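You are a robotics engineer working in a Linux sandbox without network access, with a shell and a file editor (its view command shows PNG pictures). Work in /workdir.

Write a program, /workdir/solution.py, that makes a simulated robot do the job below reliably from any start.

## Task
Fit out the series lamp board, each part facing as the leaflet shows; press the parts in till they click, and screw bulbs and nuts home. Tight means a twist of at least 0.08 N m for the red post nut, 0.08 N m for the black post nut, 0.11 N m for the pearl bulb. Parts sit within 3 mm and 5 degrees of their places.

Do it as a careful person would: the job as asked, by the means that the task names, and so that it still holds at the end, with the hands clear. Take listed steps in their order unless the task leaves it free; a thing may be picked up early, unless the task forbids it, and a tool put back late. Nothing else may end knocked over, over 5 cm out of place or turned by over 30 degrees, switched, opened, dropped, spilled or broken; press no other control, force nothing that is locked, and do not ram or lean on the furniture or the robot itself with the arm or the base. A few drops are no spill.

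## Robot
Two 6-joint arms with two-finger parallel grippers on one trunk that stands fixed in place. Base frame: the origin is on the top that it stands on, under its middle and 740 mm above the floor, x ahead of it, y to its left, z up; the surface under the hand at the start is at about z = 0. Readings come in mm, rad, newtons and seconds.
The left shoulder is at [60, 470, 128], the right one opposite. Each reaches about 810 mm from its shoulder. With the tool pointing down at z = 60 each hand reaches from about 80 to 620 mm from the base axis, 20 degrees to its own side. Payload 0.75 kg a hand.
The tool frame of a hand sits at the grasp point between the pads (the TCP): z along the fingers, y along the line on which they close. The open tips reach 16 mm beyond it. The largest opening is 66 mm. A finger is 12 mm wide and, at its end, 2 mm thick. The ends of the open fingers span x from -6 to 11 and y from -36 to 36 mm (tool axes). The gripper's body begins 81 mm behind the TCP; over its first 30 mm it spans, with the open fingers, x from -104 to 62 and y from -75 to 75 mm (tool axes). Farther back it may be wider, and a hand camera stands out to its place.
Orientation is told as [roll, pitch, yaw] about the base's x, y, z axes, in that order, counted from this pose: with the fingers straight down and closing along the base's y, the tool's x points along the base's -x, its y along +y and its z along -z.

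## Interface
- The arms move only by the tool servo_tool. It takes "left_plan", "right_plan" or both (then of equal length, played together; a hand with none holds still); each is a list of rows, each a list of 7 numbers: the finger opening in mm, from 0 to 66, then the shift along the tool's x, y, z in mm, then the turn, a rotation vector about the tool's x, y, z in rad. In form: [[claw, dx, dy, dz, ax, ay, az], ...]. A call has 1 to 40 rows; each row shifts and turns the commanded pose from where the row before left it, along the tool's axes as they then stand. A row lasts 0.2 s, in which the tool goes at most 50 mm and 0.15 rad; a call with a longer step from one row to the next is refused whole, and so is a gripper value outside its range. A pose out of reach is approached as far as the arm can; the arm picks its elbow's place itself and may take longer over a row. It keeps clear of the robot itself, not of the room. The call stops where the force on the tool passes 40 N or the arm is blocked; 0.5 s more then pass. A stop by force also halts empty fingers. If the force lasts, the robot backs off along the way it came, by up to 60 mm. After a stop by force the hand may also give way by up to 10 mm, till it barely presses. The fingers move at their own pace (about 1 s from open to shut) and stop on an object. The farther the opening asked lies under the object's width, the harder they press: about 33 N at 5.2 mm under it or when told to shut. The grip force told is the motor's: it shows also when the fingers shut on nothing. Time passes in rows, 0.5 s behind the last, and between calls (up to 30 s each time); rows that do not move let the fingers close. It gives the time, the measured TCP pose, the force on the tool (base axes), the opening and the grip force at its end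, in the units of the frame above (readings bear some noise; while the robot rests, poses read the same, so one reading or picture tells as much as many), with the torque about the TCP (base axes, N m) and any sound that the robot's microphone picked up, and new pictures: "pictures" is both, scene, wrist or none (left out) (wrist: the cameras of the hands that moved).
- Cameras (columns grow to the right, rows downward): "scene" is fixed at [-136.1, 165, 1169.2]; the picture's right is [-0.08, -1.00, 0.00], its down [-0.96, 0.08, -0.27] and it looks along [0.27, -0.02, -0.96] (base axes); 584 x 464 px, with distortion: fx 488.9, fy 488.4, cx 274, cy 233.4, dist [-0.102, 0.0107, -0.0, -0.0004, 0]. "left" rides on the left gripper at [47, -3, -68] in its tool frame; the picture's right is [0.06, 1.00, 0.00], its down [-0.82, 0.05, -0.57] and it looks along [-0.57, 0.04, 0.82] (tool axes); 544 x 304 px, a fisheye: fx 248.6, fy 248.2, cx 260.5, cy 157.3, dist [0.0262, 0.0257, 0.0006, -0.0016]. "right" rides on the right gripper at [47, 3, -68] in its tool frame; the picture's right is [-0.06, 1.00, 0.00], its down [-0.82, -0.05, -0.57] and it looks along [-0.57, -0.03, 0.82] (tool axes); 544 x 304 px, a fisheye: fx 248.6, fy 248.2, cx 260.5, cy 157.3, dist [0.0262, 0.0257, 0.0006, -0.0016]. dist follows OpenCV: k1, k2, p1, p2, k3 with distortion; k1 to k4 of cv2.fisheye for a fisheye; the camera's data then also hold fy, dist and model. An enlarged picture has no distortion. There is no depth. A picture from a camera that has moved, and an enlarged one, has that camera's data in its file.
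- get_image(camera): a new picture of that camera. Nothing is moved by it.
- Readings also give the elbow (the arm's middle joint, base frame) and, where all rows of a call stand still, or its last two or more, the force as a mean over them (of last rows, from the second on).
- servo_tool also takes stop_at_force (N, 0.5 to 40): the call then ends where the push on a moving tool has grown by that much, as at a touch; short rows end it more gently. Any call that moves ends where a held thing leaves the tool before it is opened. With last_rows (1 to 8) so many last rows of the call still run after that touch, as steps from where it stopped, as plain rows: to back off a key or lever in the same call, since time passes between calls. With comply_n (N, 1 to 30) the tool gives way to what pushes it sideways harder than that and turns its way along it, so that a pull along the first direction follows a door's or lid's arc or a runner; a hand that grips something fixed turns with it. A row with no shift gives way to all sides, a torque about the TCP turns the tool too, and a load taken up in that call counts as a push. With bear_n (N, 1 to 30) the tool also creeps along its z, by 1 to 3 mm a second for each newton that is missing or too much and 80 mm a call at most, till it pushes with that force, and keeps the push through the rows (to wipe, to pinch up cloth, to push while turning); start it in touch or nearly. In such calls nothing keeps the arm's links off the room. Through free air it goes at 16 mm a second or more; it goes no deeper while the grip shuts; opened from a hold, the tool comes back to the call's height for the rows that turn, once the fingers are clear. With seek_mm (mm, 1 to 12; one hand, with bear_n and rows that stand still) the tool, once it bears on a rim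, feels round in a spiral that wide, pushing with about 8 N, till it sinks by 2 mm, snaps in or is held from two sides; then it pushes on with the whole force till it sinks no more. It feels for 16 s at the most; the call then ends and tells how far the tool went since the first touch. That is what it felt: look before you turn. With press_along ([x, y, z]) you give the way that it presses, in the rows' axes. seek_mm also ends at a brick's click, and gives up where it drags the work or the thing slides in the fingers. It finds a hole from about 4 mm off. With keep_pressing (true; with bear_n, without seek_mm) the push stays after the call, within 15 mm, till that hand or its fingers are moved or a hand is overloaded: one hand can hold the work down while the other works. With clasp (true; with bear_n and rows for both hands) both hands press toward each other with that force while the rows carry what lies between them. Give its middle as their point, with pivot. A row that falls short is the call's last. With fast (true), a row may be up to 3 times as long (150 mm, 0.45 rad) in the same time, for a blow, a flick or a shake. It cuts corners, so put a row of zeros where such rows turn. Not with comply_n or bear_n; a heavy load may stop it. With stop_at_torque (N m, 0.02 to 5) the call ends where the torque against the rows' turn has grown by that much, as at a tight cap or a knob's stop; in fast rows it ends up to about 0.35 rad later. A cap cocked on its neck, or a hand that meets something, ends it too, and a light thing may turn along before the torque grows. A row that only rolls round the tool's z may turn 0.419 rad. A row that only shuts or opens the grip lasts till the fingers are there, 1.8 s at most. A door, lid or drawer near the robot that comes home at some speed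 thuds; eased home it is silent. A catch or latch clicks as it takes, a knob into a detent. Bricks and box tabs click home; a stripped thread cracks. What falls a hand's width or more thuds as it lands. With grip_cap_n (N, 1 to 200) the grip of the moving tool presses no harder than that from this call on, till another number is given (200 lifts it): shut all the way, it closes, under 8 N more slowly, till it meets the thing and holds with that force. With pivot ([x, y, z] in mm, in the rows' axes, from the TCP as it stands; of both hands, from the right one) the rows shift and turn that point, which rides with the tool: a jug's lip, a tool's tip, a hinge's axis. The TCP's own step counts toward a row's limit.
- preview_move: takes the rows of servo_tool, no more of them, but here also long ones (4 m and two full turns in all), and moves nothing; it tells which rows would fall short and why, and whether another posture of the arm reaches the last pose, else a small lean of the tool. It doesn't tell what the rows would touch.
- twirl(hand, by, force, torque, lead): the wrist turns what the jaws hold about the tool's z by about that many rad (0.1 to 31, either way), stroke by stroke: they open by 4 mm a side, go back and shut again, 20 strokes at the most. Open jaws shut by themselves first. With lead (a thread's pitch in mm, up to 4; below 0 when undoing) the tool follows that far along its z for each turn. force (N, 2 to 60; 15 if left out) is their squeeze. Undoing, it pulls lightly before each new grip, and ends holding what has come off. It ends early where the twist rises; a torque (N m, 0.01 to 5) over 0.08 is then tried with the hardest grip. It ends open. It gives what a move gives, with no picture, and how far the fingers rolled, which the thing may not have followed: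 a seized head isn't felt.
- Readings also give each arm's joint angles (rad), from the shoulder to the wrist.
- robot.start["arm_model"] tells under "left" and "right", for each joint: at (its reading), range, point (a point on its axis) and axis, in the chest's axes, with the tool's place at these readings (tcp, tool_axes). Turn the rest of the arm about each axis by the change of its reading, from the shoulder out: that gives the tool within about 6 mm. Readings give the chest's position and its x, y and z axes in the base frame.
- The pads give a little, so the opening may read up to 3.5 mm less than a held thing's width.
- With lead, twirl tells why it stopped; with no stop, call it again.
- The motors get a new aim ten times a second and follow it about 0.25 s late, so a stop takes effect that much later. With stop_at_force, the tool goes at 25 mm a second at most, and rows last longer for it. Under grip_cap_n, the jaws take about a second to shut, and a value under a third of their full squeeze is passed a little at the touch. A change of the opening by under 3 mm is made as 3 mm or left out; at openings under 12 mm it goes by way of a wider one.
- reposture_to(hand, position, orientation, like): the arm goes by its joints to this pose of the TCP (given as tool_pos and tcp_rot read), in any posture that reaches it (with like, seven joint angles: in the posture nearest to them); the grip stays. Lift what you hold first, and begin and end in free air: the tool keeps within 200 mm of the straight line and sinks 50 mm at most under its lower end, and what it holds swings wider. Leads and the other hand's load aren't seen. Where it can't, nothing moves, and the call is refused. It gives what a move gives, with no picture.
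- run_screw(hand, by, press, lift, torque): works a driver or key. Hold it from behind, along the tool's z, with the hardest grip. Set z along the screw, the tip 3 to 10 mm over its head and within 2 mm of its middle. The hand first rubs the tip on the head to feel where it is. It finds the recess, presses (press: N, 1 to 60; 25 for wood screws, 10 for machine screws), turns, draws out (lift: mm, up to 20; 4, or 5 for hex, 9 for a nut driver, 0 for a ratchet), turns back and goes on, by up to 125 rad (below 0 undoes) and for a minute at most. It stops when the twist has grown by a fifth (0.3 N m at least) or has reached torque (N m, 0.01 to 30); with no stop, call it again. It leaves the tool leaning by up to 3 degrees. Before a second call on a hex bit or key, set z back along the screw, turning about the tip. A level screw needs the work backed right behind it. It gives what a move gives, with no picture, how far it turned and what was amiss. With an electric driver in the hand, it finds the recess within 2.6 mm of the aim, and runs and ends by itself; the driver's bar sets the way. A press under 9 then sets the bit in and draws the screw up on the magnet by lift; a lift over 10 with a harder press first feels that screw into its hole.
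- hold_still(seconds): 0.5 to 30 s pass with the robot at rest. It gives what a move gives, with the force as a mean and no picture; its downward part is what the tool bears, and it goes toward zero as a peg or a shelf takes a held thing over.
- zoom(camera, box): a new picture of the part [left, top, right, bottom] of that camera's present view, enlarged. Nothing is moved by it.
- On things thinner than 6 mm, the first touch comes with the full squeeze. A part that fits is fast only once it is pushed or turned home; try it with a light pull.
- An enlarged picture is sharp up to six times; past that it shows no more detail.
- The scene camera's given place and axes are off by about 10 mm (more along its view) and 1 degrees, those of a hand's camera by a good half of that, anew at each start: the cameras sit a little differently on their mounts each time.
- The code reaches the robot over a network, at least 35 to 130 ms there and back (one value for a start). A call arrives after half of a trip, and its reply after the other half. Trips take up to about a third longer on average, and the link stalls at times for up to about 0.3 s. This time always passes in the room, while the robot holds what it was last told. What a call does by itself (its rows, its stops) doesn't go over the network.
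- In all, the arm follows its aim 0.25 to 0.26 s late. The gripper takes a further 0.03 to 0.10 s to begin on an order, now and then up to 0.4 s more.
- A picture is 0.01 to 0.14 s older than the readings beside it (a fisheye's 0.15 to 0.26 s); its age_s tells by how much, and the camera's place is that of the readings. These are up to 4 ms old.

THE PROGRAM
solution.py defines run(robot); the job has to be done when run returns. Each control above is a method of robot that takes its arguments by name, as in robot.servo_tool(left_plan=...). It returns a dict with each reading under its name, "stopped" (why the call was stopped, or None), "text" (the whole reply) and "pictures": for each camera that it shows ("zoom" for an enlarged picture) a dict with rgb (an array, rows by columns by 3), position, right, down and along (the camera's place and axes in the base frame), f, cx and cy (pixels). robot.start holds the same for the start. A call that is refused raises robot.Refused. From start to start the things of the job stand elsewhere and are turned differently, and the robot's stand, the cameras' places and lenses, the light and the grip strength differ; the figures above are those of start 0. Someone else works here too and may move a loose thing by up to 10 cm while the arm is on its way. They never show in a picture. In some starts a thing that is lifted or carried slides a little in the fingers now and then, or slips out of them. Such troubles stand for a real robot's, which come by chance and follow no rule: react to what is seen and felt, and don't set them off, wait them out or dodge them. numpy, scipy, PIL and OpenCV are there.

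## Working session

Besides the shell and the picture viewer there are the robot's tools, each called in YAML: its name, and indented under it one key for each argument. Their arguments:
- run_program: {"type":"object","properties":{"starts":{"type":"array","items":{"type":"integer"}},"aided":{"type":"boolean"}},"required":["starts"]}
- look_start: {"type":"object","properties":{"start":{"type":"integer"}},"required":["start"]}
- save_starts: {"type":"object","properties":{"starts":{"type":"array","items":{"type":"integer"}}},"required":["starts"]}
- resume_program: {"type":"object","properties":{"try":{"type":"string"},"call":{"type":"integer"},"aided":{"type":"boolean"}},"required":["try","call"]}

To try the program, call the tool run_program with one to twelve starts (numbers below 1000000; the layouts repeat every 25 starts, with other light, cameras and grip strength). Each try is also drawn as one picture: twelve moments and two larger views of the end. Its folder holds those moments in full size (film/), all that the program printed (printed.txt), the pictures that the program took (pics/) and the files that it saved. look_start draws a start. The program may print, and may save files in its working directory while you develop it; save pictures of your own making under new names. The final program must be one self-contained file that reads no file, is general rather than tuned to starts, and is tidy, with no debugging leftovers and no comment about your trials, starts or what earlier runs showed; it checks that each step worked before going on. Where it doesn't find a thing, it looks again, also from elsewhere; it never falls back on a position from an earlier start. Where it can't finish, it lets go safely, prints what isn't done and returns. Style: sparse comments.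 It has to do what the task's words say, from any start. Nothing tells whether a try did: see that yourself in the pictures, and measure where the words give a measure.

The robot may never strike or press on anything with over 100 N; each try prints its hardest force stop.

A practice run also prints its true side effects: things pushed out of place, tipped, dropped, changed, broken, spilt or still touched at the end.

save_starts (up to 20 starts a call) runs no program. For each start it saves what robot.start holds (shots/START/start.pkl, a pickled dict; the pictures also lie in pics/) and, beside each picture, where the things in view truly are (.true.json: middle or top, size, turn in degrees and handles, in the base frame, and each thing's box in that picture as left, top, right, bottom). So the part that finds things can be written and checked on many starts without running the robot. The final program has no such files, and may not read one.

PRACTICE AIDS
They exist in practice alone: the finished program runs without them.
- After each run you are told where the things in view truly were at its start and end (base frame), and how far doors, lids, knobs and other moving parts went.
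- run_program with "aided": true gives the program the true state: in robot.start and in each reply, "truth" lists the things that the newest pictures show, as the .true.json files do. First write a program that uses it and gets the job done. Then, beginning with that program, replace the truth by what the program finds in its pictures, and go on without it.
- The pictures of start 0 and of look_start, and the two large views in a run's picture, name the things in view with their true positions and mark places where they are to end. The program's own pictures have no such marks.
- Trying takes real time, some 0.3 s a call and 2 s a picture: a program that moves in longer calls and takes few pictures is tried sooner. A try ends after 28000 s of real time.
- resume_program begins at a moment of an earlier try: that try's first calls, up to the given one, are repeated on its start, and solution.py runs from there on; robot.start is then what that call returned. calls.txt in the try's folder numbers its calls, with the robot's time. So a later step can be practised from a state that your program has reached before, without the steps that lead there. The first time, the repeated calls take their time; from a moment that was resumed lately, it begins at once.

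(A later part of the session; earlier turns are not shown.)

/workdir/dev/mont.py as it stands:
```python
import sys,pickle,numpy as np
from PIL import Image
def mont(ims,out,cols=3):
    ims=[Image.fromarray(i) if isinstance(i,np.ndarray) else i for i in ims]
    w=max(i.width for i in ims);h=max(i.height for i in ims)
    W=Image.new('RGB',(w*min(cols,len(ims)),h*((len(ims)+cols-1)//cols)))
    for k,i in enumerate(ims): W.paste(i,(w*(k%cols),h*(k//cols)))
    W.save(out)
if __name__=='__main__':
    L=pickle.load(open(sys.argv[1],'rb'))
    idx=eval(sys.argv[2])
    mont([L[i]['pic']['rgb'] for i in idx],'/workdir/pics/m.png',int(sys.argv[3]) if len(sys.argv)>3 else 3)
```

View /workdir/pics/ma.png

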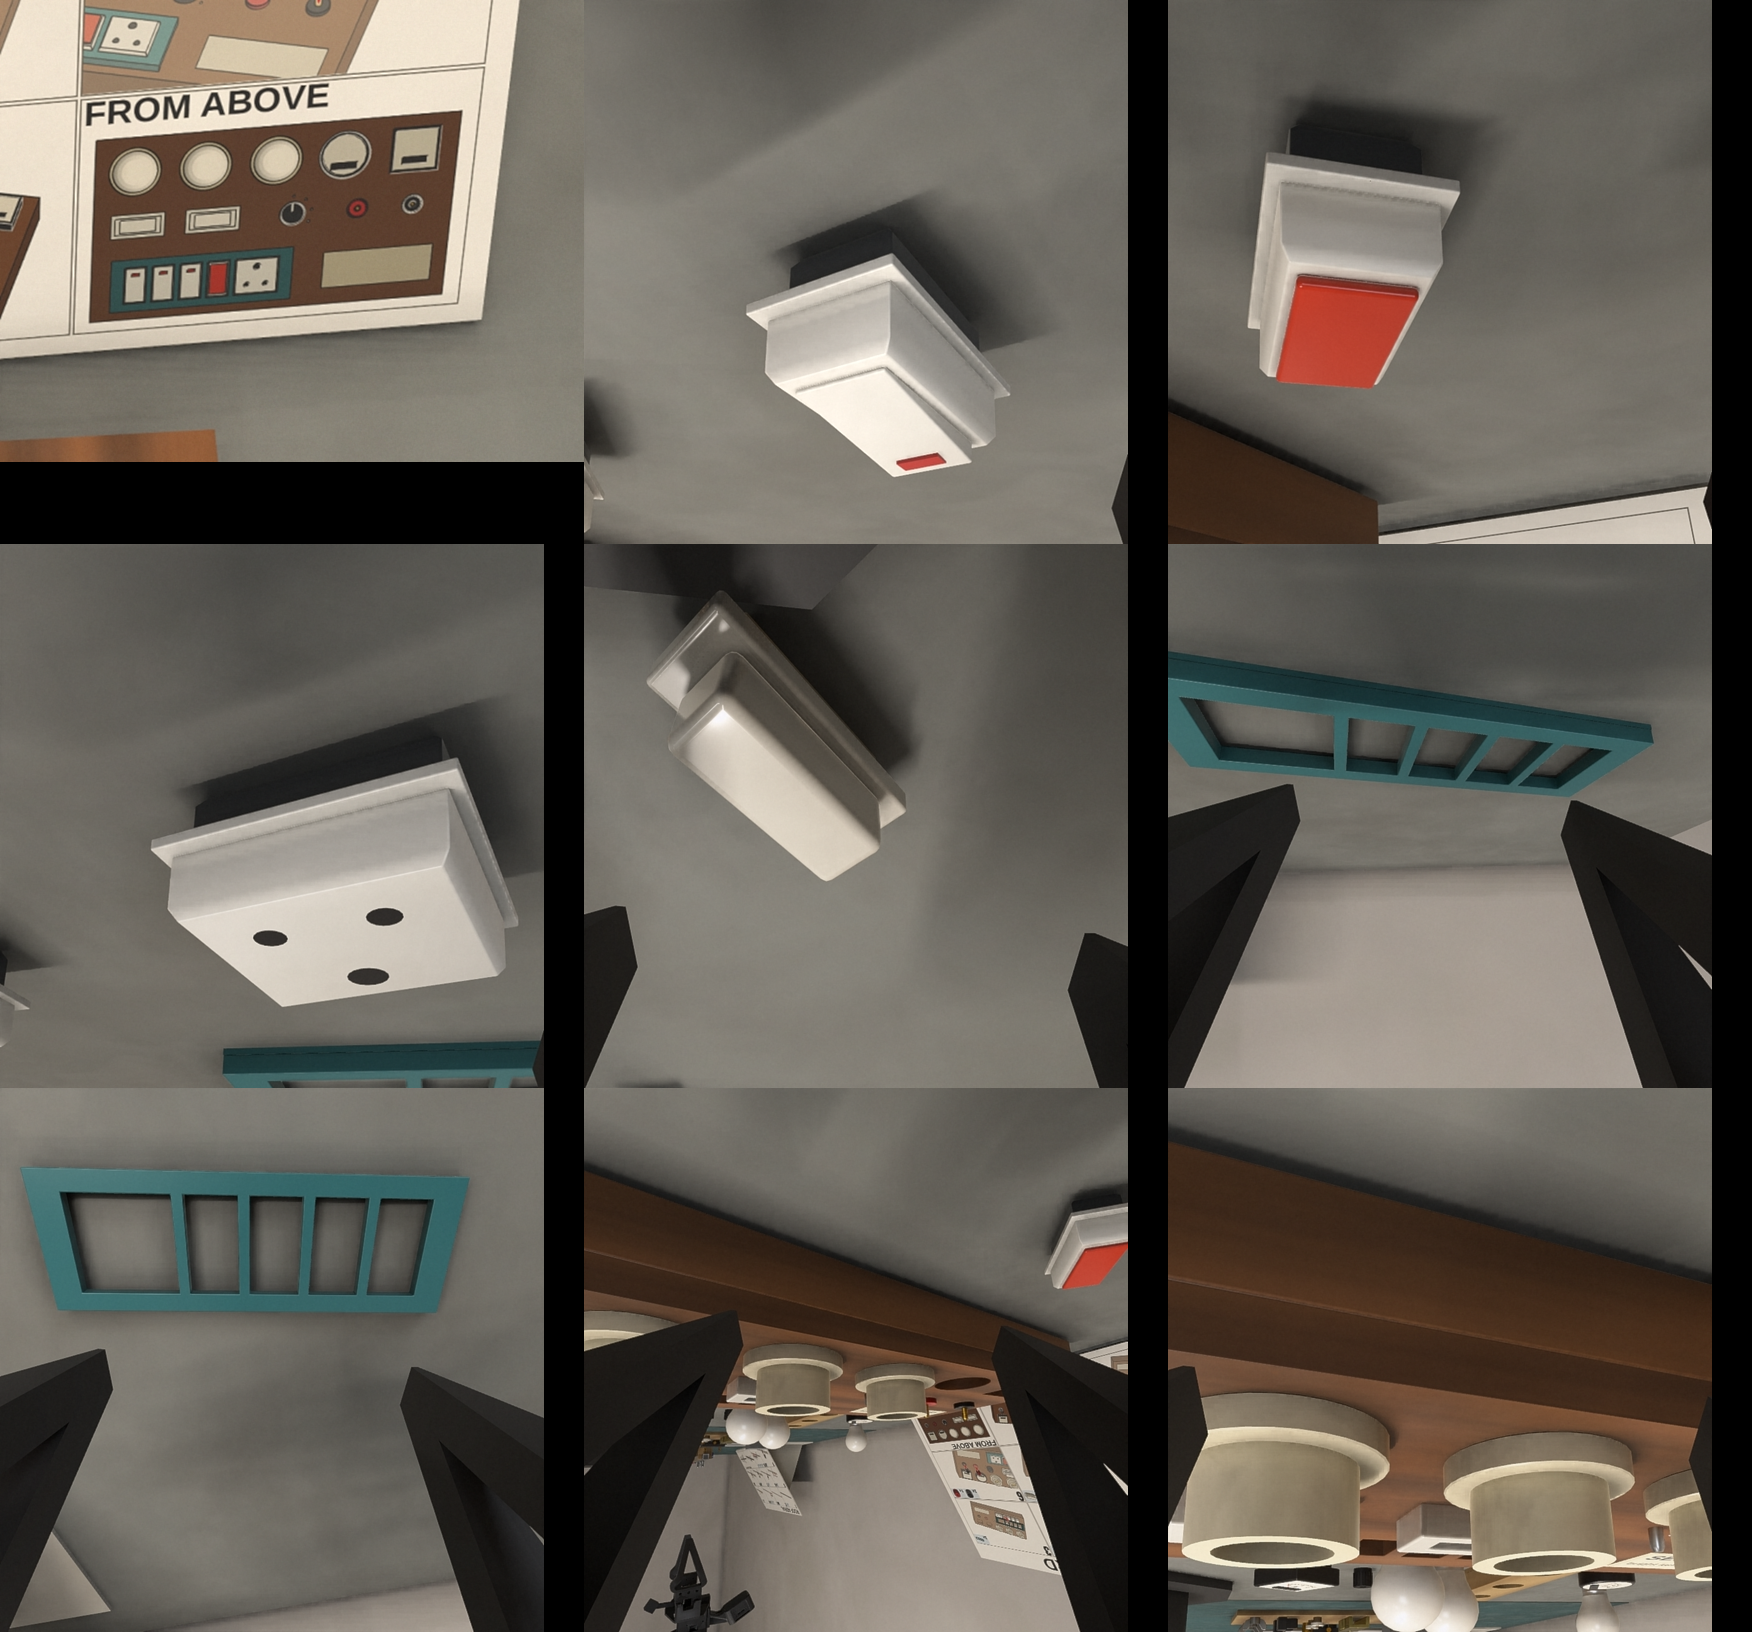

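View /workdir/pics/m.png

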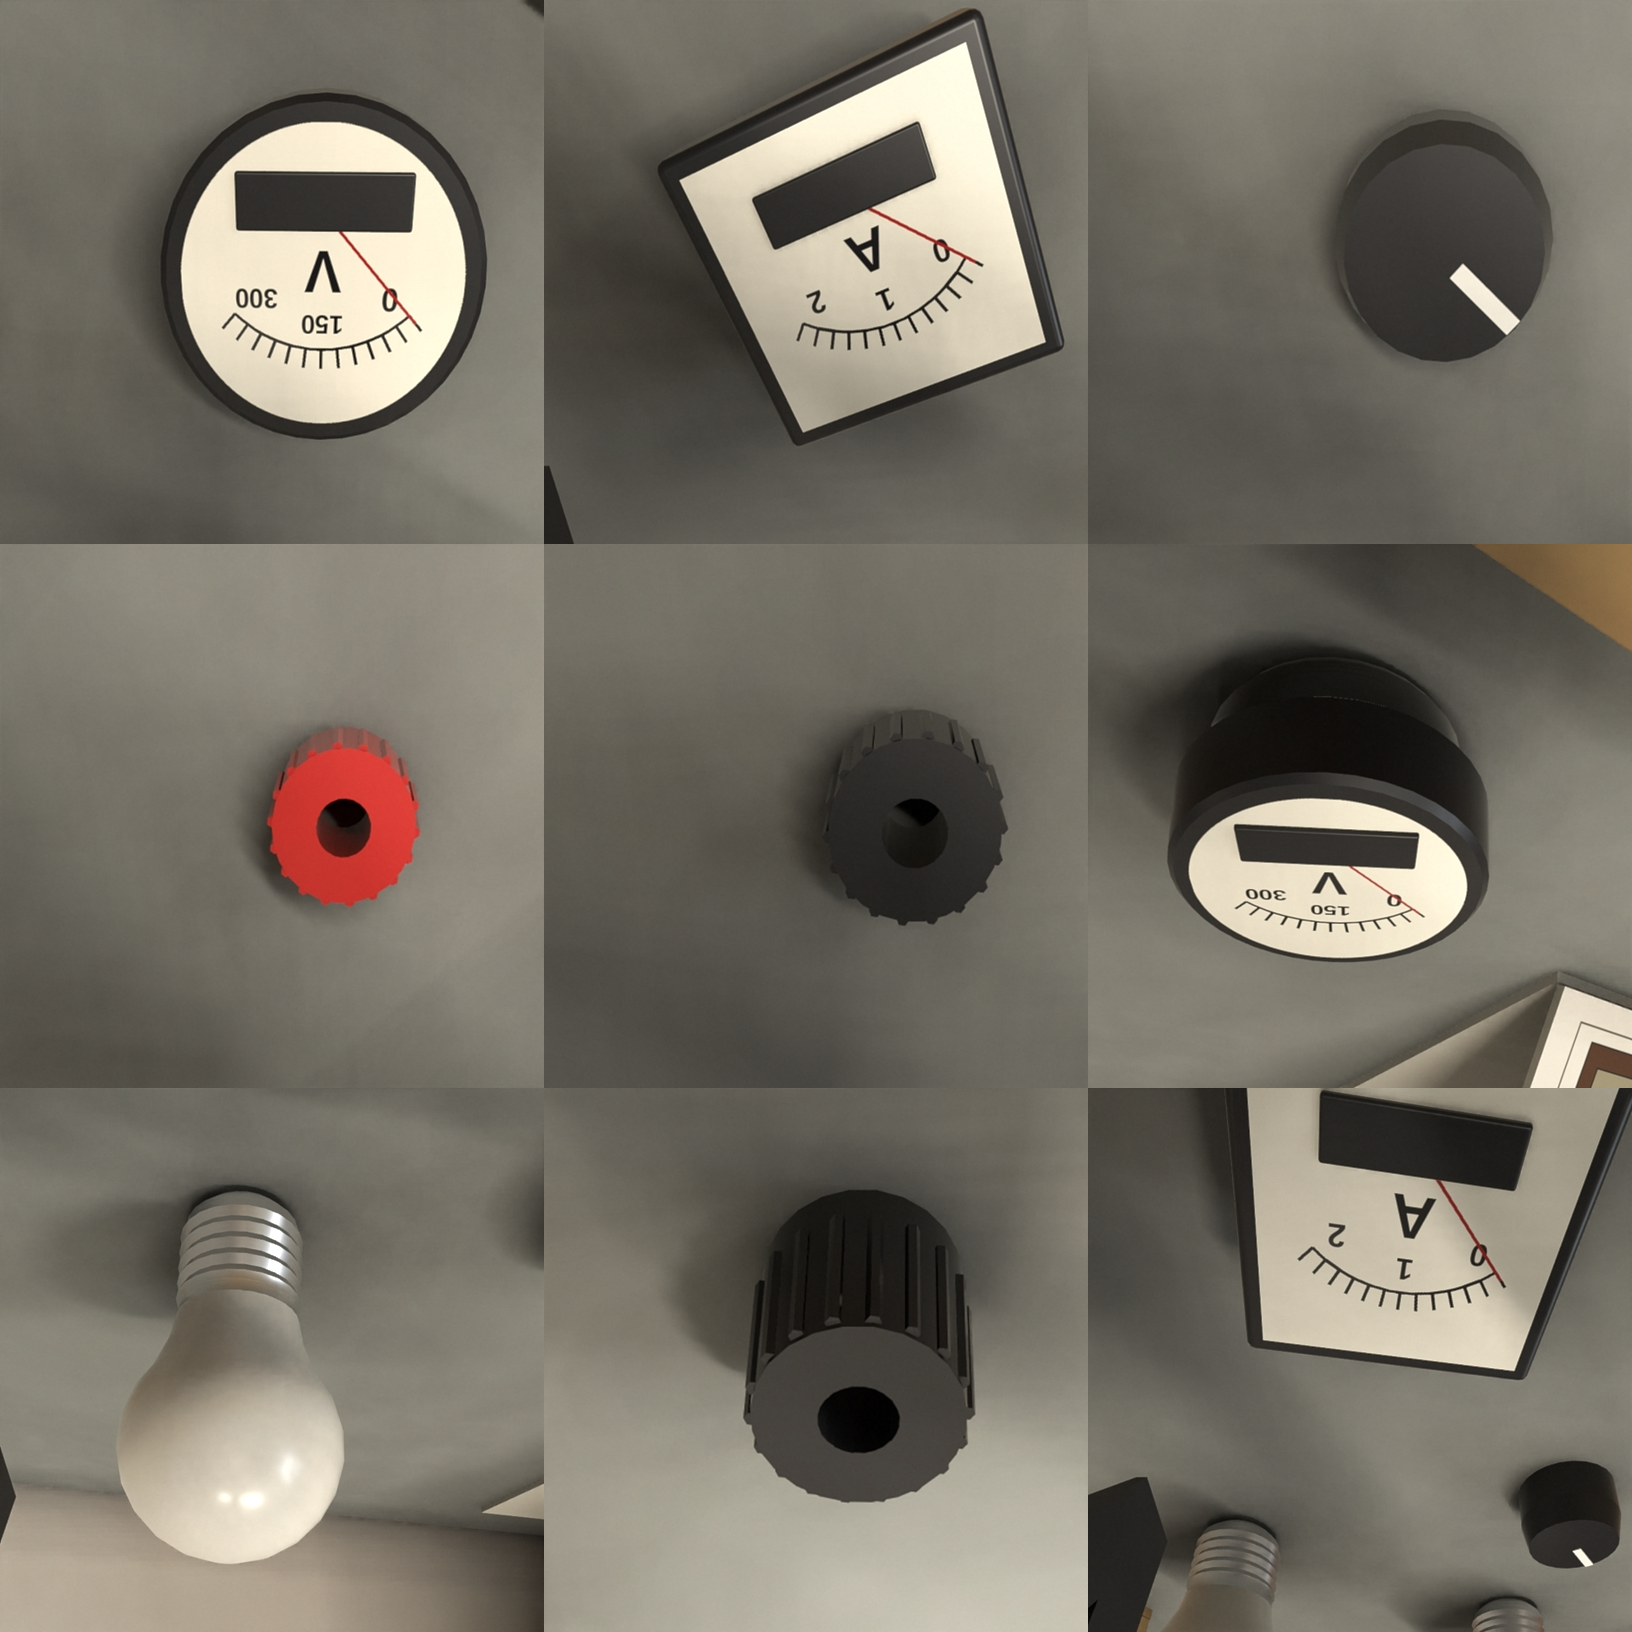

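```bash
cd /workdir
cat > dev/rect0.py <<'E'
import pickle,numpy as np,cv2
L=pickle.load(open('runs/005_start0/log.pkl','rb'))
p=L[1]['pic']; im=p['rgb'].astype(int)
m=((im[...,0]-im[...,2])>22)&(im[...,0]>1.35*im[...,1])
m=cv2.morphologyEx(m.astype(np.uint8),cv2.MORPH_OPEN,np.ones((5,5)))
c=max(cv2.findContours(m,cv2.RETR_EXTERNAL,cv2.CHAIN_APPROX_NONE)[0],key=cv2.contourArea)
print(cv2.approxPolyDP(cv2.convexHull(c),4,True).reshape(-1,2))
Rc=np.array([p['right'],p['down'],p['along']]); a=np.radians(-2); Rb=np.array([[np.cos(a),-np.sin(a),0],[np.sin(a),np.cos(a),0],[0,0,1]])
s=4
X,Y=np.meshgrid(np.arange(-210*s,210*s)/s,-np.arange(-130*s,130*s)/s)
P=np.stack([X,Y,X*0+48],-1)@Rb.T+[276,49,0]
out=np.zeros(X.shape+(3,),np.uint8)
for i in (1,3,4,5):
    p=L[i]['pic']
    v=(P-p['position'])@Rc.T
    u=(p['f']*v[...,0]/v[...,2]+p['cx']).astype('f4'); w=(p['f']*v[...,1]/v[...,2]+p['cy']).astype('f4')
    o=cv2.remap(p['rgb'],u,w,cv2.INTER_CUBIC); ok=(u>1)&(u<582)&(w>1)&(w<460); out[ok]=o[ok]
cv2.imwrite('pics/m.png',out[...,::-1])
E
python3 dev/rect0.py
```

```text
[[367  25]
 [405 411]
 [389 418]
 [252 424]
 [166 338]
 [150  36]]
```

View /workdir/pics/m.png

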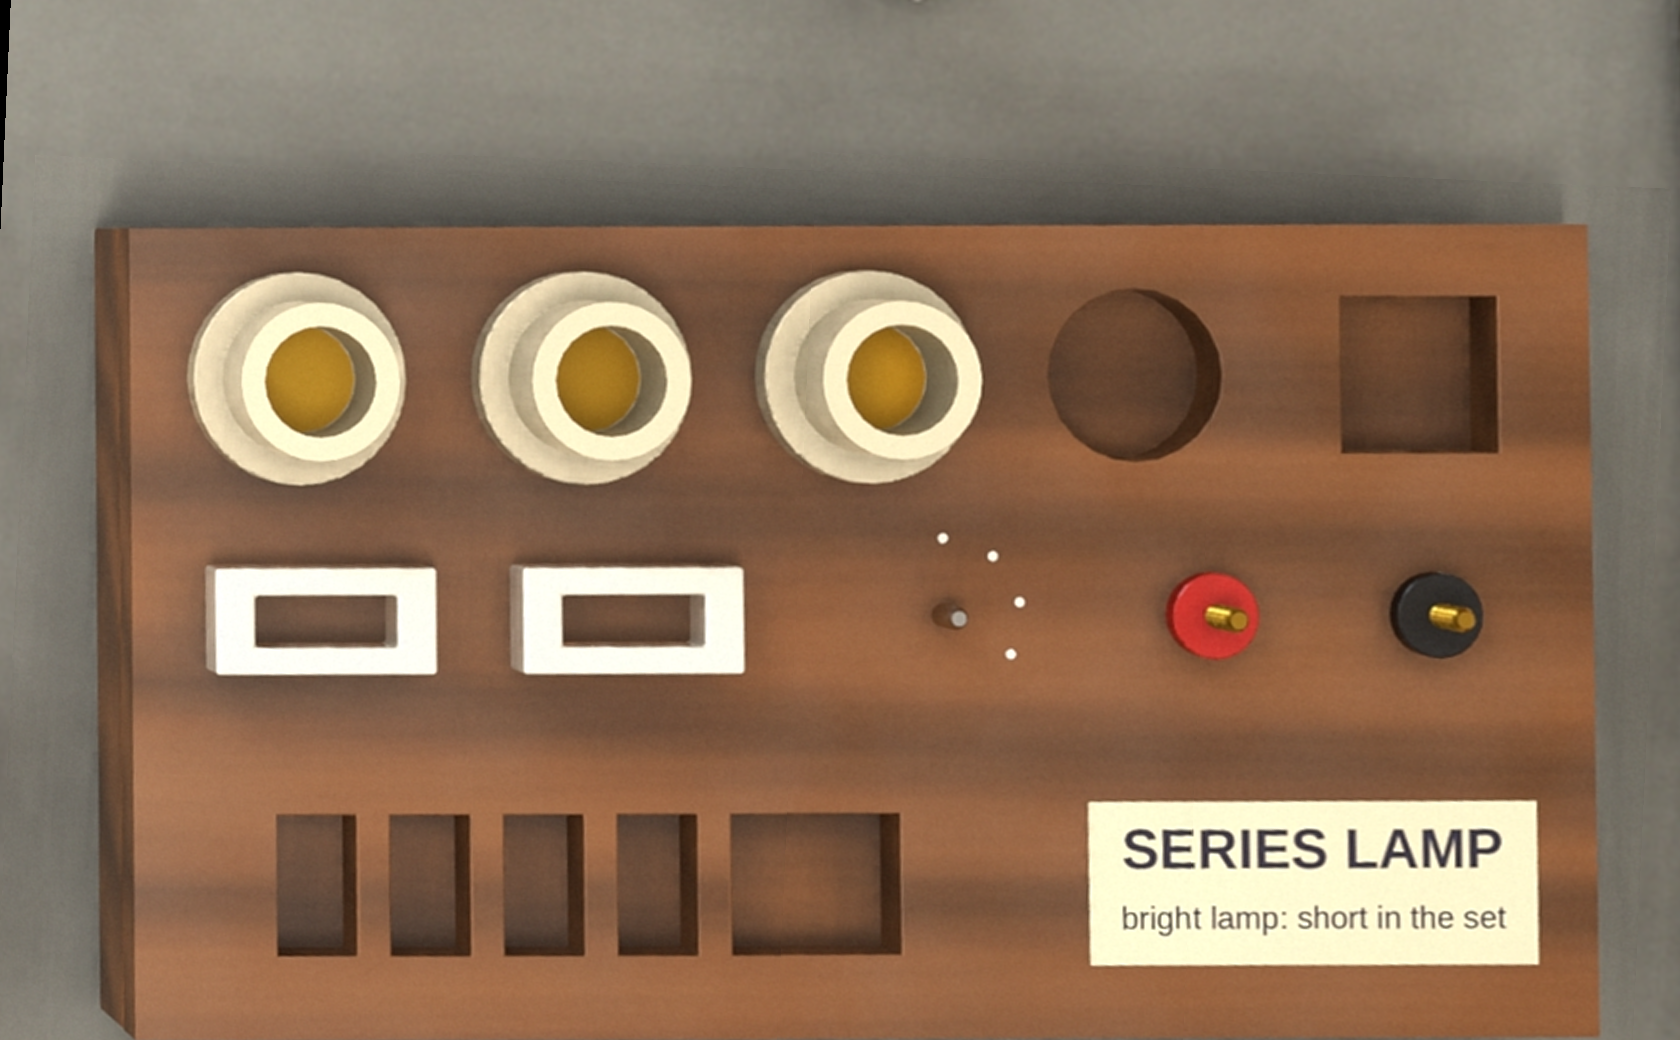

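```bash
mkdir -p /workdir/src && cd /workdir && cat > src/a_head.py <<'E'
"""Fits out the series lamp board, guided by edge models of its parts in the camera pictures."""
import cv2
import numpy as np
from scipy import ndimage
from scipy.optimize import least_squares
from scipy.spatial.transform import Rotation

# Lengths are in mm, angles in rad, poses are 4 x 4 matrices.

UP = np.array([0.0, 0.0, 1.0])
DOWN_AXES = np.diag([-1.0, 1.0, -1.0])


def pose(p=(0, 0, 0), rot=None):
    T = np.eye(4)
    T[:3, 3] = p
    if rot is not None:
        T[:3, :3] = rot
    return T


def turn(w):
    return cv2.Rodrigues(np.asarray(w, float))[0]


def rotvec(rot):
    return Rotation.from_matrix(rot[:3, :3]).as_rotvec()


def flat(x, y, yaw=0.0, z=0.0):
    return pose((x, y, z), turn((0, 0, yaw)))


def shift(x=0.0, y=0.0, z=0.0):
    return pose((x, y, z))


def twist(v):
    return pose(v[:3], turn(v[3:6]))


def untwist(T):
    return np.r_[T[:3, 3], rotvec(T)]


def inv(T):
    return pose(-T[:3, :3].T @ T[:3, 3], T[:3, :3].T)


def apply(T, points):
    return np.asarray(points, float) @ T[:3, :3].T + T[:3, 3]


def unit(v):
    return v / np.maximum(np.linalg.norm(v, axis=-1, keepdims=True), 1e-12)


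def norm(v):
    return float(np.linalg.norm(v))


def wrap(a, period=2 * np.pi):
    return (a + period / 2) % period - period / 2


def yaw_of(T):
    return float(np.arctan2(T[1, 0], T[0, 0]))


def tilt_of(T):
    return float(np.arccos(np.clip(abs(T[2, 2]), 0, 1)))


E
cat > src/b_shapes.py <<'E'
# ---------------------------------------------------------------- shapes

COLOURS = {
    "table": (118, 118, 110), "wood": (128, 84, 56), "pit": (75, 48, 32), "white": (222, 218, 210),
    "cream": (225, 215, 180), "red": (205, 50, 35), "black": (42, 42, 42), "teal": (45, 108, 112),
    "brass": (170, 130, 35), "steel": (150, 150, 150), "bore": (15, 15, 15), "well": (130, 112, 70),
    "finger": (35, 34, 33),
}
MATERIAL = {name: i for i, name in enumerate(COLOURS)}
PALETTE = np.array(list(COLOURS.values()), float)


def rect(w, l, z, x=0.0, y=0.0):
    return np.array([[x + a * w / 2, y + b * l / 2, z] for a, b in ((1, 1), (-1, 1), (-1, -1), (1, -1))], float)


def ring(d, z, x=0.0, y=0.0, n=28):
    a = np.arange(n) * 2 * np.pi / n
    r = d / 2 * (1 + np.pi ** 2 / (3 * n * n))
    return np.c_[x + r * np.cos(a), y + r * np.sin(a), np.full(n, float(z))]


class Solid:
    """A convex body lofted through rings of corners, lowest first; `lines` names the rings that show as edges."""

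    def __init__(self, rings, material, lines=None, uprights=True):
        V = self.rings = np.array(rings, float)
        self.material, self.uprights = material, uprights
        self.lines = range(len(V)) if lines is None else lines
        nxt = np.roll(V, -1, 1)
        sides = unit(np.cross(nxt[1:] - V[:-1], V[1:] - nxt[:-1]))
        caps = unit(np.cross(V[[0, -1]], nxt[[0, -1]]).sum(1)) * [[-1], [1]]
        self.normals = np.r_[sides.reshape(-1, 3), caps]
        self.offsets = (self.normals * np.r_[V[:-1].reshape(-1, 3), V[[0, -1], 0]]).sum(1)
        self.centre = V.reshape(-1, 3).mean(0)
        self.radius = np.linalg.norm(V - self.centre, axis=2).max() + 0.01
        n = V.shape[1]
        faces = np.r_[np.tile(caps[0], (1, n, 1)), sides, np.tile(caps[1], (1, n, 1))]
        edges = [np.c_[V[k], nxt[k], faces[k], faces[k + 1]] for k in self.lines]
        if uprights:
            edges += [np.c_[V[k], V[k + 1], np.roll(sides[k], 1, 0), sides[k]] for k in range(len(V) - 1)]
        self.edges = np.concatenate(edges) if edges else np.zeros((0, 12))

    def moved(self, T):
        return Solid(apply(T, self.rings), self.material, self.lines, self.uprights)


def box(w, l, z0, z1, material, x=0.0, y=0.0, **kw):
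    return Solid([rect(w, l, z0, x, y), rect(w, l, z1, x, y)], material, **kw)


def drum(d, z0, z1, material, x=0.0, y=0.0, n=28, **kw):
    return Solid([ring(d, z0, x, y, n), ring(d, z1, x, y, n)], material, **kw)


def decal(corners, material):
    return Solid([corners - 0.05 * UP, corners + 0.03 * UP], material, lines=[1], uprights=False)


class Shape:
    """Convex solids with points strung along their edges."""

    def __init__(self, solids, spacing=1.0):
        self.solids = solids
        self.edges = np.concatenate([s.edges for s in solids])
        length = np.linalg.norm(self.edges[:, 3:6] - self.edges[:, :3], axis=1)
        count = np.where(length > 0.3, np.maximum(np.round(length / spacing), 1), 0).astype(int)
        self.edge = np.repeat(np.arange(len(count)), count)
        self.part = np.concatenate([(np.arange(c) + 0.5) / c for c in count if c])[:, None]
        e = self.edges[self.edge]
        self.points = e[:, :3] + self.part * (e[:, 3:6] - e[:, :3])
        self.tangents = unit(e[:, 3:6] - e[:, :3])
        self.faces = e[:, 6:9], e[:, 9:12]
        self.smooth = (e[:, 6:9] * e[:, 9:12]).sum(1) > 0.93

    def cast(self, origin, rays):
        """Depth, material and normal where each ray first meets the shape."""
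        depth = np.full(len(rays), np.inf)
        material = np.full(len(rays), -1)
        normal = np.zeros((len(rays), 3))
        for s in self.solids:
            c = s.centre - origin
            near = np.flatnonzero(c @ c - np.maximum(rays @ c, 0) ** 2 < s.radius ** 2)
            if not len(near):
                continue
            slope = rays[near] @ s.normals.T
            t = (s.offsets - s.normals @ origin) / np.where(np.abs(slope) < 1e-9, 1e-9, slope)
            enter = np.where(slope <= -1e-9, t, -np.inf)
            face = enter.argmax(1)
            t0 = enter[np.arange(len(near)), face]
            hit = (t0 < np.where(slope > -1e-9, t, np.inf).min(1)) & (t0 > 0) & (t0 < depth[near])
            k = near[hit]
            depth[k], material[k], normal[k] = t0[hit], MATERIAL[s.material], s.normals[face[hit]]
        return depth, material, normal


E
cat > src/c_view.py <<'E'
# ---------------------------------------------------------------- pictures and edge fitting

class View:
    """A picture with its lens; points are given in the camera's own axes."""

    def __init__(self, pic):
        self.rgb = np.ascontiguousarray(pic["rgb"])
        self.image = cv2.GaussianBlur(self.rgb.astype(np.float32), (0, 0), 0.7)
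        self.size = np.array(self.rgb.shape[1::-1])
        self.f = np.array([pic["f"], pic.get("fy", pic["f"])], float)
        self.c = np.array([pic["cx"], pic["cy"]], float)
        self.dist = np.array(pic.get("dist", np.zeros(5)), float)
        self.fisheye = pic.get("model") == "fisheye"
        u, _, vt = np.linalg.svd(np.array([pic["right"], pic["down"], pic["along"]], float).T)
        self.told = pose(pic["position"], u @ vt)

    def project(self, P):
        k = self.dist
        if self.fisheye:
            r = np.maximum(np.hypot(P[..., 0], P[..., 1]), 1e-9)
            a = np.arctan2(r, P[..., 2])
            b = a * a
            return P[..., :2] * (a * (1 + b * (k[0] + b * (k[1] + b * (k[2] + b * k[3])))) / r)[..., None] * self.f + self.c
        xy = P[..., :2] / np.maximum(P[..., 2:], 1e-3)
        if k.any():
            x, y = xy[..., 0], xy[..., 1]
            b = np.minimum(x * x + y * y, 1.5)
            g = 1 + b * (k[0] + b * (k[1] + b * k[4]))
            xy = np.stack([x * g + 2 * k[2] * x * y + k[3] * (b + 2 * x * x),
                           y * g + k[2] * (b + 2 * y * y) + 2 * k[3] * x * y], -1)
        return xy * self.f + self.c

    def rays(self, uv):
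        K = np.array([[self.f[0], 0, self.c[0]], [0, self.f[1], self.c[1]], [0, 0, 1]])
        uv = np.asarray(uv, float).reshape(-1, 1, 2)
        if self.fisheye:
            xy = cv2.fisheye.undistortPoints(uv, K, self.dist[:4])
        else:
            xy = cv2.undistortPoints(uv, K, self.dist)
        return unit(np.c_[xy[:, 0], np.ones(len(uv))])

    def inside(self, uv, margin=3):
        return ((uv > margin) & (uv < self.size - 1 - margin)).all(-1)

    def sample(self, uv):
        uv = uv.astype(np.float32)
        return cv2.remap(self.image, uv[..., 0], uv[..., 1], cv2.INTER_LINEAR, borderMode=cv2.BORDER_REPLICATE)


class Outline:
    """The edge points of a shape that a view should show, with the change of colour across each."""

    def __init__(self, view, shape, T, others=(), ground="table", limit=900):
        eye = inv(T)[:3, 3]
        sight = shape.points - eye
        a, b = ((sight * n).sum(1) < 0 for n in shape.faces)
        P = apply(T, shape.points)
        k = np.flatnonzero(np.where(shape.smooth, a != b, a | b) & (P[:, 2] > 10) & view.inside(view.project(P)))
        if len(k) > 2 * limit:
            k = k[np.linspace(0, len(k) - 1, 2 * limit).astype(int)]
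        span = np.linalg.norm(sight[k], axis=1)
        across = np.cross(sight[k] / span[:, None], shape.tangents[k])
        step = unit(across) * np.maximum(0.2, 1.2 * span / view.f[0])[:, None]
        rays = unit(np.r_[sight[k] + step, sight[k] - step])
        depth, material, normal = shape.cast(eye, rays)
        own = np.isfinite(depth)
        hidden = np.zeros(len(rays), bool)
        for other, To in others:
            rel = inv(To) @ T
            d, m, _ = other.cast(apply(rel, eye), rays @ rel[:3, :3].T)
            front = d < depth
            hidden |= d < np.tile(span, 2) - 1.0
            depth[front], material[front], own[front] = d[front], m[front], False
        material[material < 0] = MATERIAL[ground]
        depth = np.minimum(depth, 1e5).reshape(2, -1)
        material, normal = material.reshape(2, -1), normal.reshape(2, -1, 3)
        slack = 1.0 + 4 * np.linalg.norm(step, axis=1)
        seen = (depth.max(0) > span - slack) & (depth.min(0) > span - 3 * slack) & own.reshape(2, -1).any(0)
        seen &= ~hidden.reshape(2, -1).any(0) & (np.linalg.norm(across, axis=1) > 0.3)
        crease = (normal[0] * normal[1]).sum(1) < 0.85
        seen &= (material[0] != material[1]) | crease | (np.abs(depth[0] - depth[1]) > 2 * slack)
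        self.index = k[seen]
        self.points, self.step = shape.points[self.index], step[seen]
        self.tangents = shape.tangents[self.index]
        change = (PALETTE[material[0]] - PALETTE[material[1]])[seen]
        self.contrast = np.linalg.norm(change, axis=1)
        self.change = unit(change)

    def __len__(self):
        return len(self.index)

    def search(self, view, T, reach):
        """Looks across each edge point for the few likeliest edges within `reach` pixels."""
        self.uv = view.project(apply(T, self.points))
        along = unit(view.project(apply(T, self.points + 0.1 * self.tangents)) - self.uv)
        normal = along[:, ::-1] * [1, -1]
        side = ((view.project(apply(T, self.points + self.step)) - self.uv) * normal).sum(1)
        self.normal = normal * np.where(side < 0, -1, 1)[:, None]
        s = np.arange(-int(reach) - 2, int(reach) + 3, dtype=float)
        line = self.uv[:, None] + s[:, None] * self.normal[:, None]
        profile = sum(view.sample(line + t * along[:, None]) for t in (-1.5, 0, 1.5)) / 3
        level = (profile[:, 2:] + profile[:, :-2]).mean(2, keepdims=True) / 2
        grad = (profile[:, 2:] - profile[:, :-2]) / 2 * np.sqrt(140 / (level + 20))
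        size = np.linalg.norm(grad, axis=2)
        agree = (grad * self.change[:, None]).sum(2)
        power = np.where(self.contrast[:, None] > 45, np.maximum(agree, 0.1 * size), size)
        power *= view.inside(line[:, 1:-1], 1)
        lo, mid, hi = power[:, :-2], power[:, 1:-1], power[:, 2:]
        peaks = np.where((mid > lo) & (mid >= hi), mid, 0)
        best = np.argsort(-peaks, 1)[:, :4]
        lo, mid, hi, peaks = (np.take_along_axis(v, best, 1) for v in (lo, mid, hi, peaks))
        self.offset = s[2:-2][best] + np.clip(0.5 * (lo - hi) / np.minimum(lo - 2 * mid + hi, -1e-6), -0.5, 0.5)
        knee = 4 + self.contrast[:, None] / 16
        self.strength = peaks ** 2 / (peaks ** 2 + knee ** 2)
        self.trust = np.where(self.contrast > 45, 1.0, 0.35)

    def misfit(self, moved, blur):
        """Soft match of the points, shifted by `moved` pixels: the offsets still to go and their weights."""
        r = self.offset - moved[:, None]
        w = self.strength * np.exp(-0.5 * (r / blur) ** 2)
        total = w.sum(1)
        return (w * r).sum(1) / np.maximum(total, 1e-9), self.trust * total / (total + 0.25)

    def moved(self, view, T):
        return ((view.project(apply(T, self.points)) - self.uv) * self.normal).sum(1)

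    def support(self, view, T, blur=1.2):
        r = self.offset - self.moved(view, T)[:, None]
        return (self.strength * np.exp(-0.5 * (r / blur) ** 2)).max(1)


class Fit:
    def __init__(self, T, score=0.0, count=0, info=None):
        self.T, self.score, self.count = T, score, count
        self.info = np.zeros((6, 6)) if info is None else info


def fit_pose(view, shape, T, spread, reach, prior=None, others=(), ground="table", about=(0, 0, 0)):
    """Draws a shape's pose in the camera's axes onto the edges of the picture.

    `spread` tells how far it may lie from `prior` along and about the shape's own axes, through the point `about`.
    """
    C = pose(about)
    Ci = inv(C)
    prior = T if prior is None else prior
    stiff = np.diag(1 / np.square(spread))
    steps = np.array([0.05] * 3 + [0.001] * 3)
    reach, last = max(reach, 3.0), False
    while True:
        line = Outline(view, shape, T, others, ground)
        if len(line) < 12:
            return Fit(T)
        line.search(view, T, reach)
        J = np.stack([line.moved(view, T @ C @ twist(d) @ Ci) for d in np.diag(steps)], 1) / steps
        away = untwist(Ci @ inv(prior) @ T @ C)
        x = np.zeros(6)
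        for blur in np.geomspace(reach / 2, max(reach / 6, 0.8), 8):
            r, w = line.misfit(J @ x, blur)
            # Neighbouring points share their errors, so they count as fewer.
            w = w / (max(blur, 1.0) ** 2 * max(1.0, len(line) / 150))
            info = (J.T * w) @ J
            x = x + np.linalg.solve(info + stiff, J.T @ (w * r) - stiff @ (away + x))
        T = T @ C @ twist(x) @ Ci
        if last:
            score = (line.support(view, T) * line.trust).sum() / line.trust.sum()
            return Fit(T, float(score), len(line), info)
        last = reach <= 3.0
        reach = max(3.0, reach * 0.5)


E
cat > dev/dims.py <<'E'
import numpy as np
D=dict(top=48,px=-135,pp=28,p3x=-12,py=-62,pw=19.7,pl=34.7,p3w=41.7,lx=110,ly=-62,lw=110,ll=40,
 vx=68,ax=138,my=62,vd=42.7,aw=38.8,hx=-140,hp=70,hy=62,hd=52,hz=56,htd=38,hid=26.7,htz=76,
 fx=-134,fp=75,fy=4,fw=54,fl=26,fz=58,fsw=34.6,fsl=12.6,kx=21,ky=4,kd=6,kz=58,ktd=4,ktz=60,dr=19,dd=2.6,rx=86,bx=141,ry=4,rd=21,rz=52,sd=6,sz=64,std=4,stz=66,da0=0,da=0.66)
def board(D,sp=2.0):
    g=type('o',(),D); t=g.top
    S=[box(360,200,0,t,'wood',lines=[1],uprights=False)]
    S+=[decal(rect(g.pw,g.pl,t,g.px+i*g.pp,g.py),'pit') for i in range(4)]+[decal(rect(g.p3w,g.pl,t,g.p3x,g.py),'pit')]
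    S+=[decal(rect(g.lw,g.ll,t,g.lx,g.ly),'cream'),decal(ring(g.vd,t,g.vx,g.my),'pit'),decal(rect(g.aw,g.aw,t,g.ax,g.my),'pit')]
    for i in range(3):
        x=g.hx+i*g.hp
        S+=[drum(g.hd,t,g.hz,'cream',x,g.hy),drum(g.htd,g.hz,g.htz,'cream',x,g.hy,lines=[1]),decal(ring(g.hid,g.htz,x,g.hy),'well')]
    for i in range(2):
        x=g.fx+i*g.fp
        S+=[box(g.fw,g.fl,t,g.fz,'white',x,g.fy),decal(rect(g.fsw,g.fsl,g.fz,x,g.fy),'pit')]
    S+=[Solid([ring(g.kd,t,g.kx,g.ky,12),ring(g.kd,g.kz,g.kx,g.ky,12),ring(g.ktd,g.ktz,g.kx,g.ky,12)],'steel',lines=[2])]
    S+=[decal(ring(g.dd,t,g.kx+g.dr*np.sin(g.da0+i*g.da),g.ky+g.dr*np.cos(g.da0+i*g.da),10),'white') for i in range(4)]
    for x,c in ((g.rx,'red'),(g.bx,'black')):
        S+=[drum(g.rd,t,g.rz,c,x,g.ry),Solid([ring(g.sd,g.rz,x,g.ry,12),ring(g.sd,g.sz,x,g.ry,12),ring(g.std,g.stz,x,g.ry,12)],'brass',lines=[0,2])]
    return Shape(S,sp)
def draw(view,shape,T,others=(),ground='table',img=None,s=1):
    if img is None: img=cv2.resize(view.rgb,None,fx=s,fy=s,interpolation=cv2.INTER_CUBIC)
    o=Outline(view,shape,T,others,ground,limit=3000)
    if len(o):
        o.search(view,T,3); sup=o.support(view,T)
        for (u,v),q in zip((o.uv+0.5)*s-0.5,sup):
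            cv2.circle(img,(int(round(u*16)),int(round(v*16))),10,(0,255,0) if q>0.4 else (255,0,255),-1,cv2.LINE_AA,4)
    return img
def bundle(views,Ts,build,D,free,others=None,ground='table',reaches=(6,4,3,3),sig=1.0,verbose=True):
    D=dict(D); D0=dict(D); Ts=list(Ts); n=len(free); others=others or [()]*len(views)
    for reach in reaches:
        sh=build(D); e0=sh.edges
        dE=[]
        for k in free:
            h=0.002 if k.startswith('da') or k.startswith('ang') else 0.02
            D2=dict(D); D2[k]+=h; dE.append((build(D2).edges-e0)/h)
        steps=np.array([0.05]*3+[0.001]*3); Ls=[]
        for i,(v,T) in enumerate(zip(views,Ts)):
            o=Outline(v,sh,T,others[i],ground,limit=1500); o.search(v,T,reach)
            Jp=np.stack([o.moved(v,T@twist(d)) for d in np.diag(steps)],1)/steps
            ei=sh.edge[o.index]; fr=sh.part[o.index]
            Jd=np.stack([((v.project(apply(T,o.points+0.01*(d[ei,:3]*(1-fr)+d[ei,3:6]*fr)))-o.uv)*o.normal).sum(1)/0.01 for d in dE],1)
            Ls.append((o,np.c_[Jd,Jp]))
        x=np.zeros(n+6*len(views))
        for blur in np.geomspace(reach/2,0.8,8):
            H=np.eye(len(x))*1e-6; b=np.zeros(len(x)); rr=[]
            H[:n,:n]+=np.eye(n)/sig**2; b[:n]-=(np.array([D[k]-D0[k] for k in free])+x[:n])/sig**2
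            for i,(o,J) in enumerate(Ls):
                ix=np.r_[np.arange(n),n+6*i+np.arange(6)]
                r,w=o.misfit(J@x[ix],blur); H[np.ix_(ix,ix)]+=(J.T*w)@J; b[ix]+=J.T@(w*r); rr.append(np.sqrt((w*r*r).sum()/w.sum()))
            x+=np.linalg.solve(H,b)
        for j,k in enumerate(free): D[k]+=x[j]
        Ts=[T@twist(x[n+6*i:n+6*i+6]) for i,T in enumerate(Ts)]
    sd=np.sqrt(np.diag(np.linalg.inv(H)))
    if verbose: print(' '.join(f'{k}={D[k]:.2f}'+('?' if sd[j]>0.15 else '') for j,k in enumerate(free))); print('rms',np.round(rr,2))
    return D,Ts
E
cat > dev/env.py <<'E'
import glob,pickle,sys,json,time
for f in sorted(glob.glob('/workdir/src/[a-y]_*.py')): exec(compile(open(f).read(),f,'exec'))
exec(open('/workdir/dev/dims.py').read()); exec(open('/workdir/dev/mont.py').read().split("if __name__")[0])
np.set_printoptions(suppress=True,linewidth=160,precision=2)
def load(r): return pickle.load(open(glob.glob(f'/workdir/runs/{r:03d}_*/log.pkl')[0],'rb'))
E
cat > dev/t1.py <<'E'
exec(open('/workdir/dev/env.py').read())
L4=load(4);L5=load(5)
B=flat(276,49,np.radians(-2)); sh=board(D)
ims=[];views=[];Ts=[]
for l in [L5[1],L5[3],L5[4],L5[5]]+L4[11:17]+L5[12:14]:
    v=View(l['pic']); T=inv(v.told)@B
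    t0=time.time()
    f=fit_pose(v,sh,T,[15,15,15,.05,.05,.05],60 if v.f[0]>400 else 30,about=(0,0,48))
    print(l['tag'],round(f.score,2),f.count,untwist(v.told@f.T@inv(B))*[1,1,1,57.3,57.3,57.3],round(time.time()-t0,2))
    ims.append(draw(v,sh,f.T)); views.append(v); Ts.append(f.T)
mont([ims[i] for i in (0,5,7,9,10,11)],'/workdir/pics/m.png')
E
python3 dev/t1.py
```

```text
board 0.72 1709 [ -2.85 -26.83  23.    -1.52   0.41   0.13] 0.17
boardz 0.17 975 [  9.27 -22.7  -15.26   5.44  -2.36   3.68] 0.09
boardz 0.17 1214 [  4.6  -10.45  -3.04  -0.19  -2.15   0.65] 0.1
boardz 0.11 1303 [  2.81 -16.18   1.69  -0.42  -1.3    3.23] 0.1
full 0.64 1528 [ -9.81 -28.54  20.19  -4.57   0.53   0.79] 0.07
z 0.57 1200 [ -9.2  -27.31  21.07  -4.84   0.57   0.71] 0.11
full 0.36 1710 [-13.32 -26.27  20.23  -4.57   1.18   1.02] 0.08
z 0.18 1637 [ -6.55 -24.58  -3.66  -3.74  -2.84   0.59] 0.14
full 0.63 1112 [ -4.66 -29.97  16.37  -4.15  -0.41   1.12] 0.06
z 0.54 782 [ -4.75 -26.89  16.94  -4.76  -0.34   0.65] 0.07
board 0.22 1045 [-12.23  12.02  32.26  -3.98   2.6   -3.27] 0.07
holder 0.18 757 [-7.46  3.89 24.53 -2.34  0.3   2.66] 0.1
```

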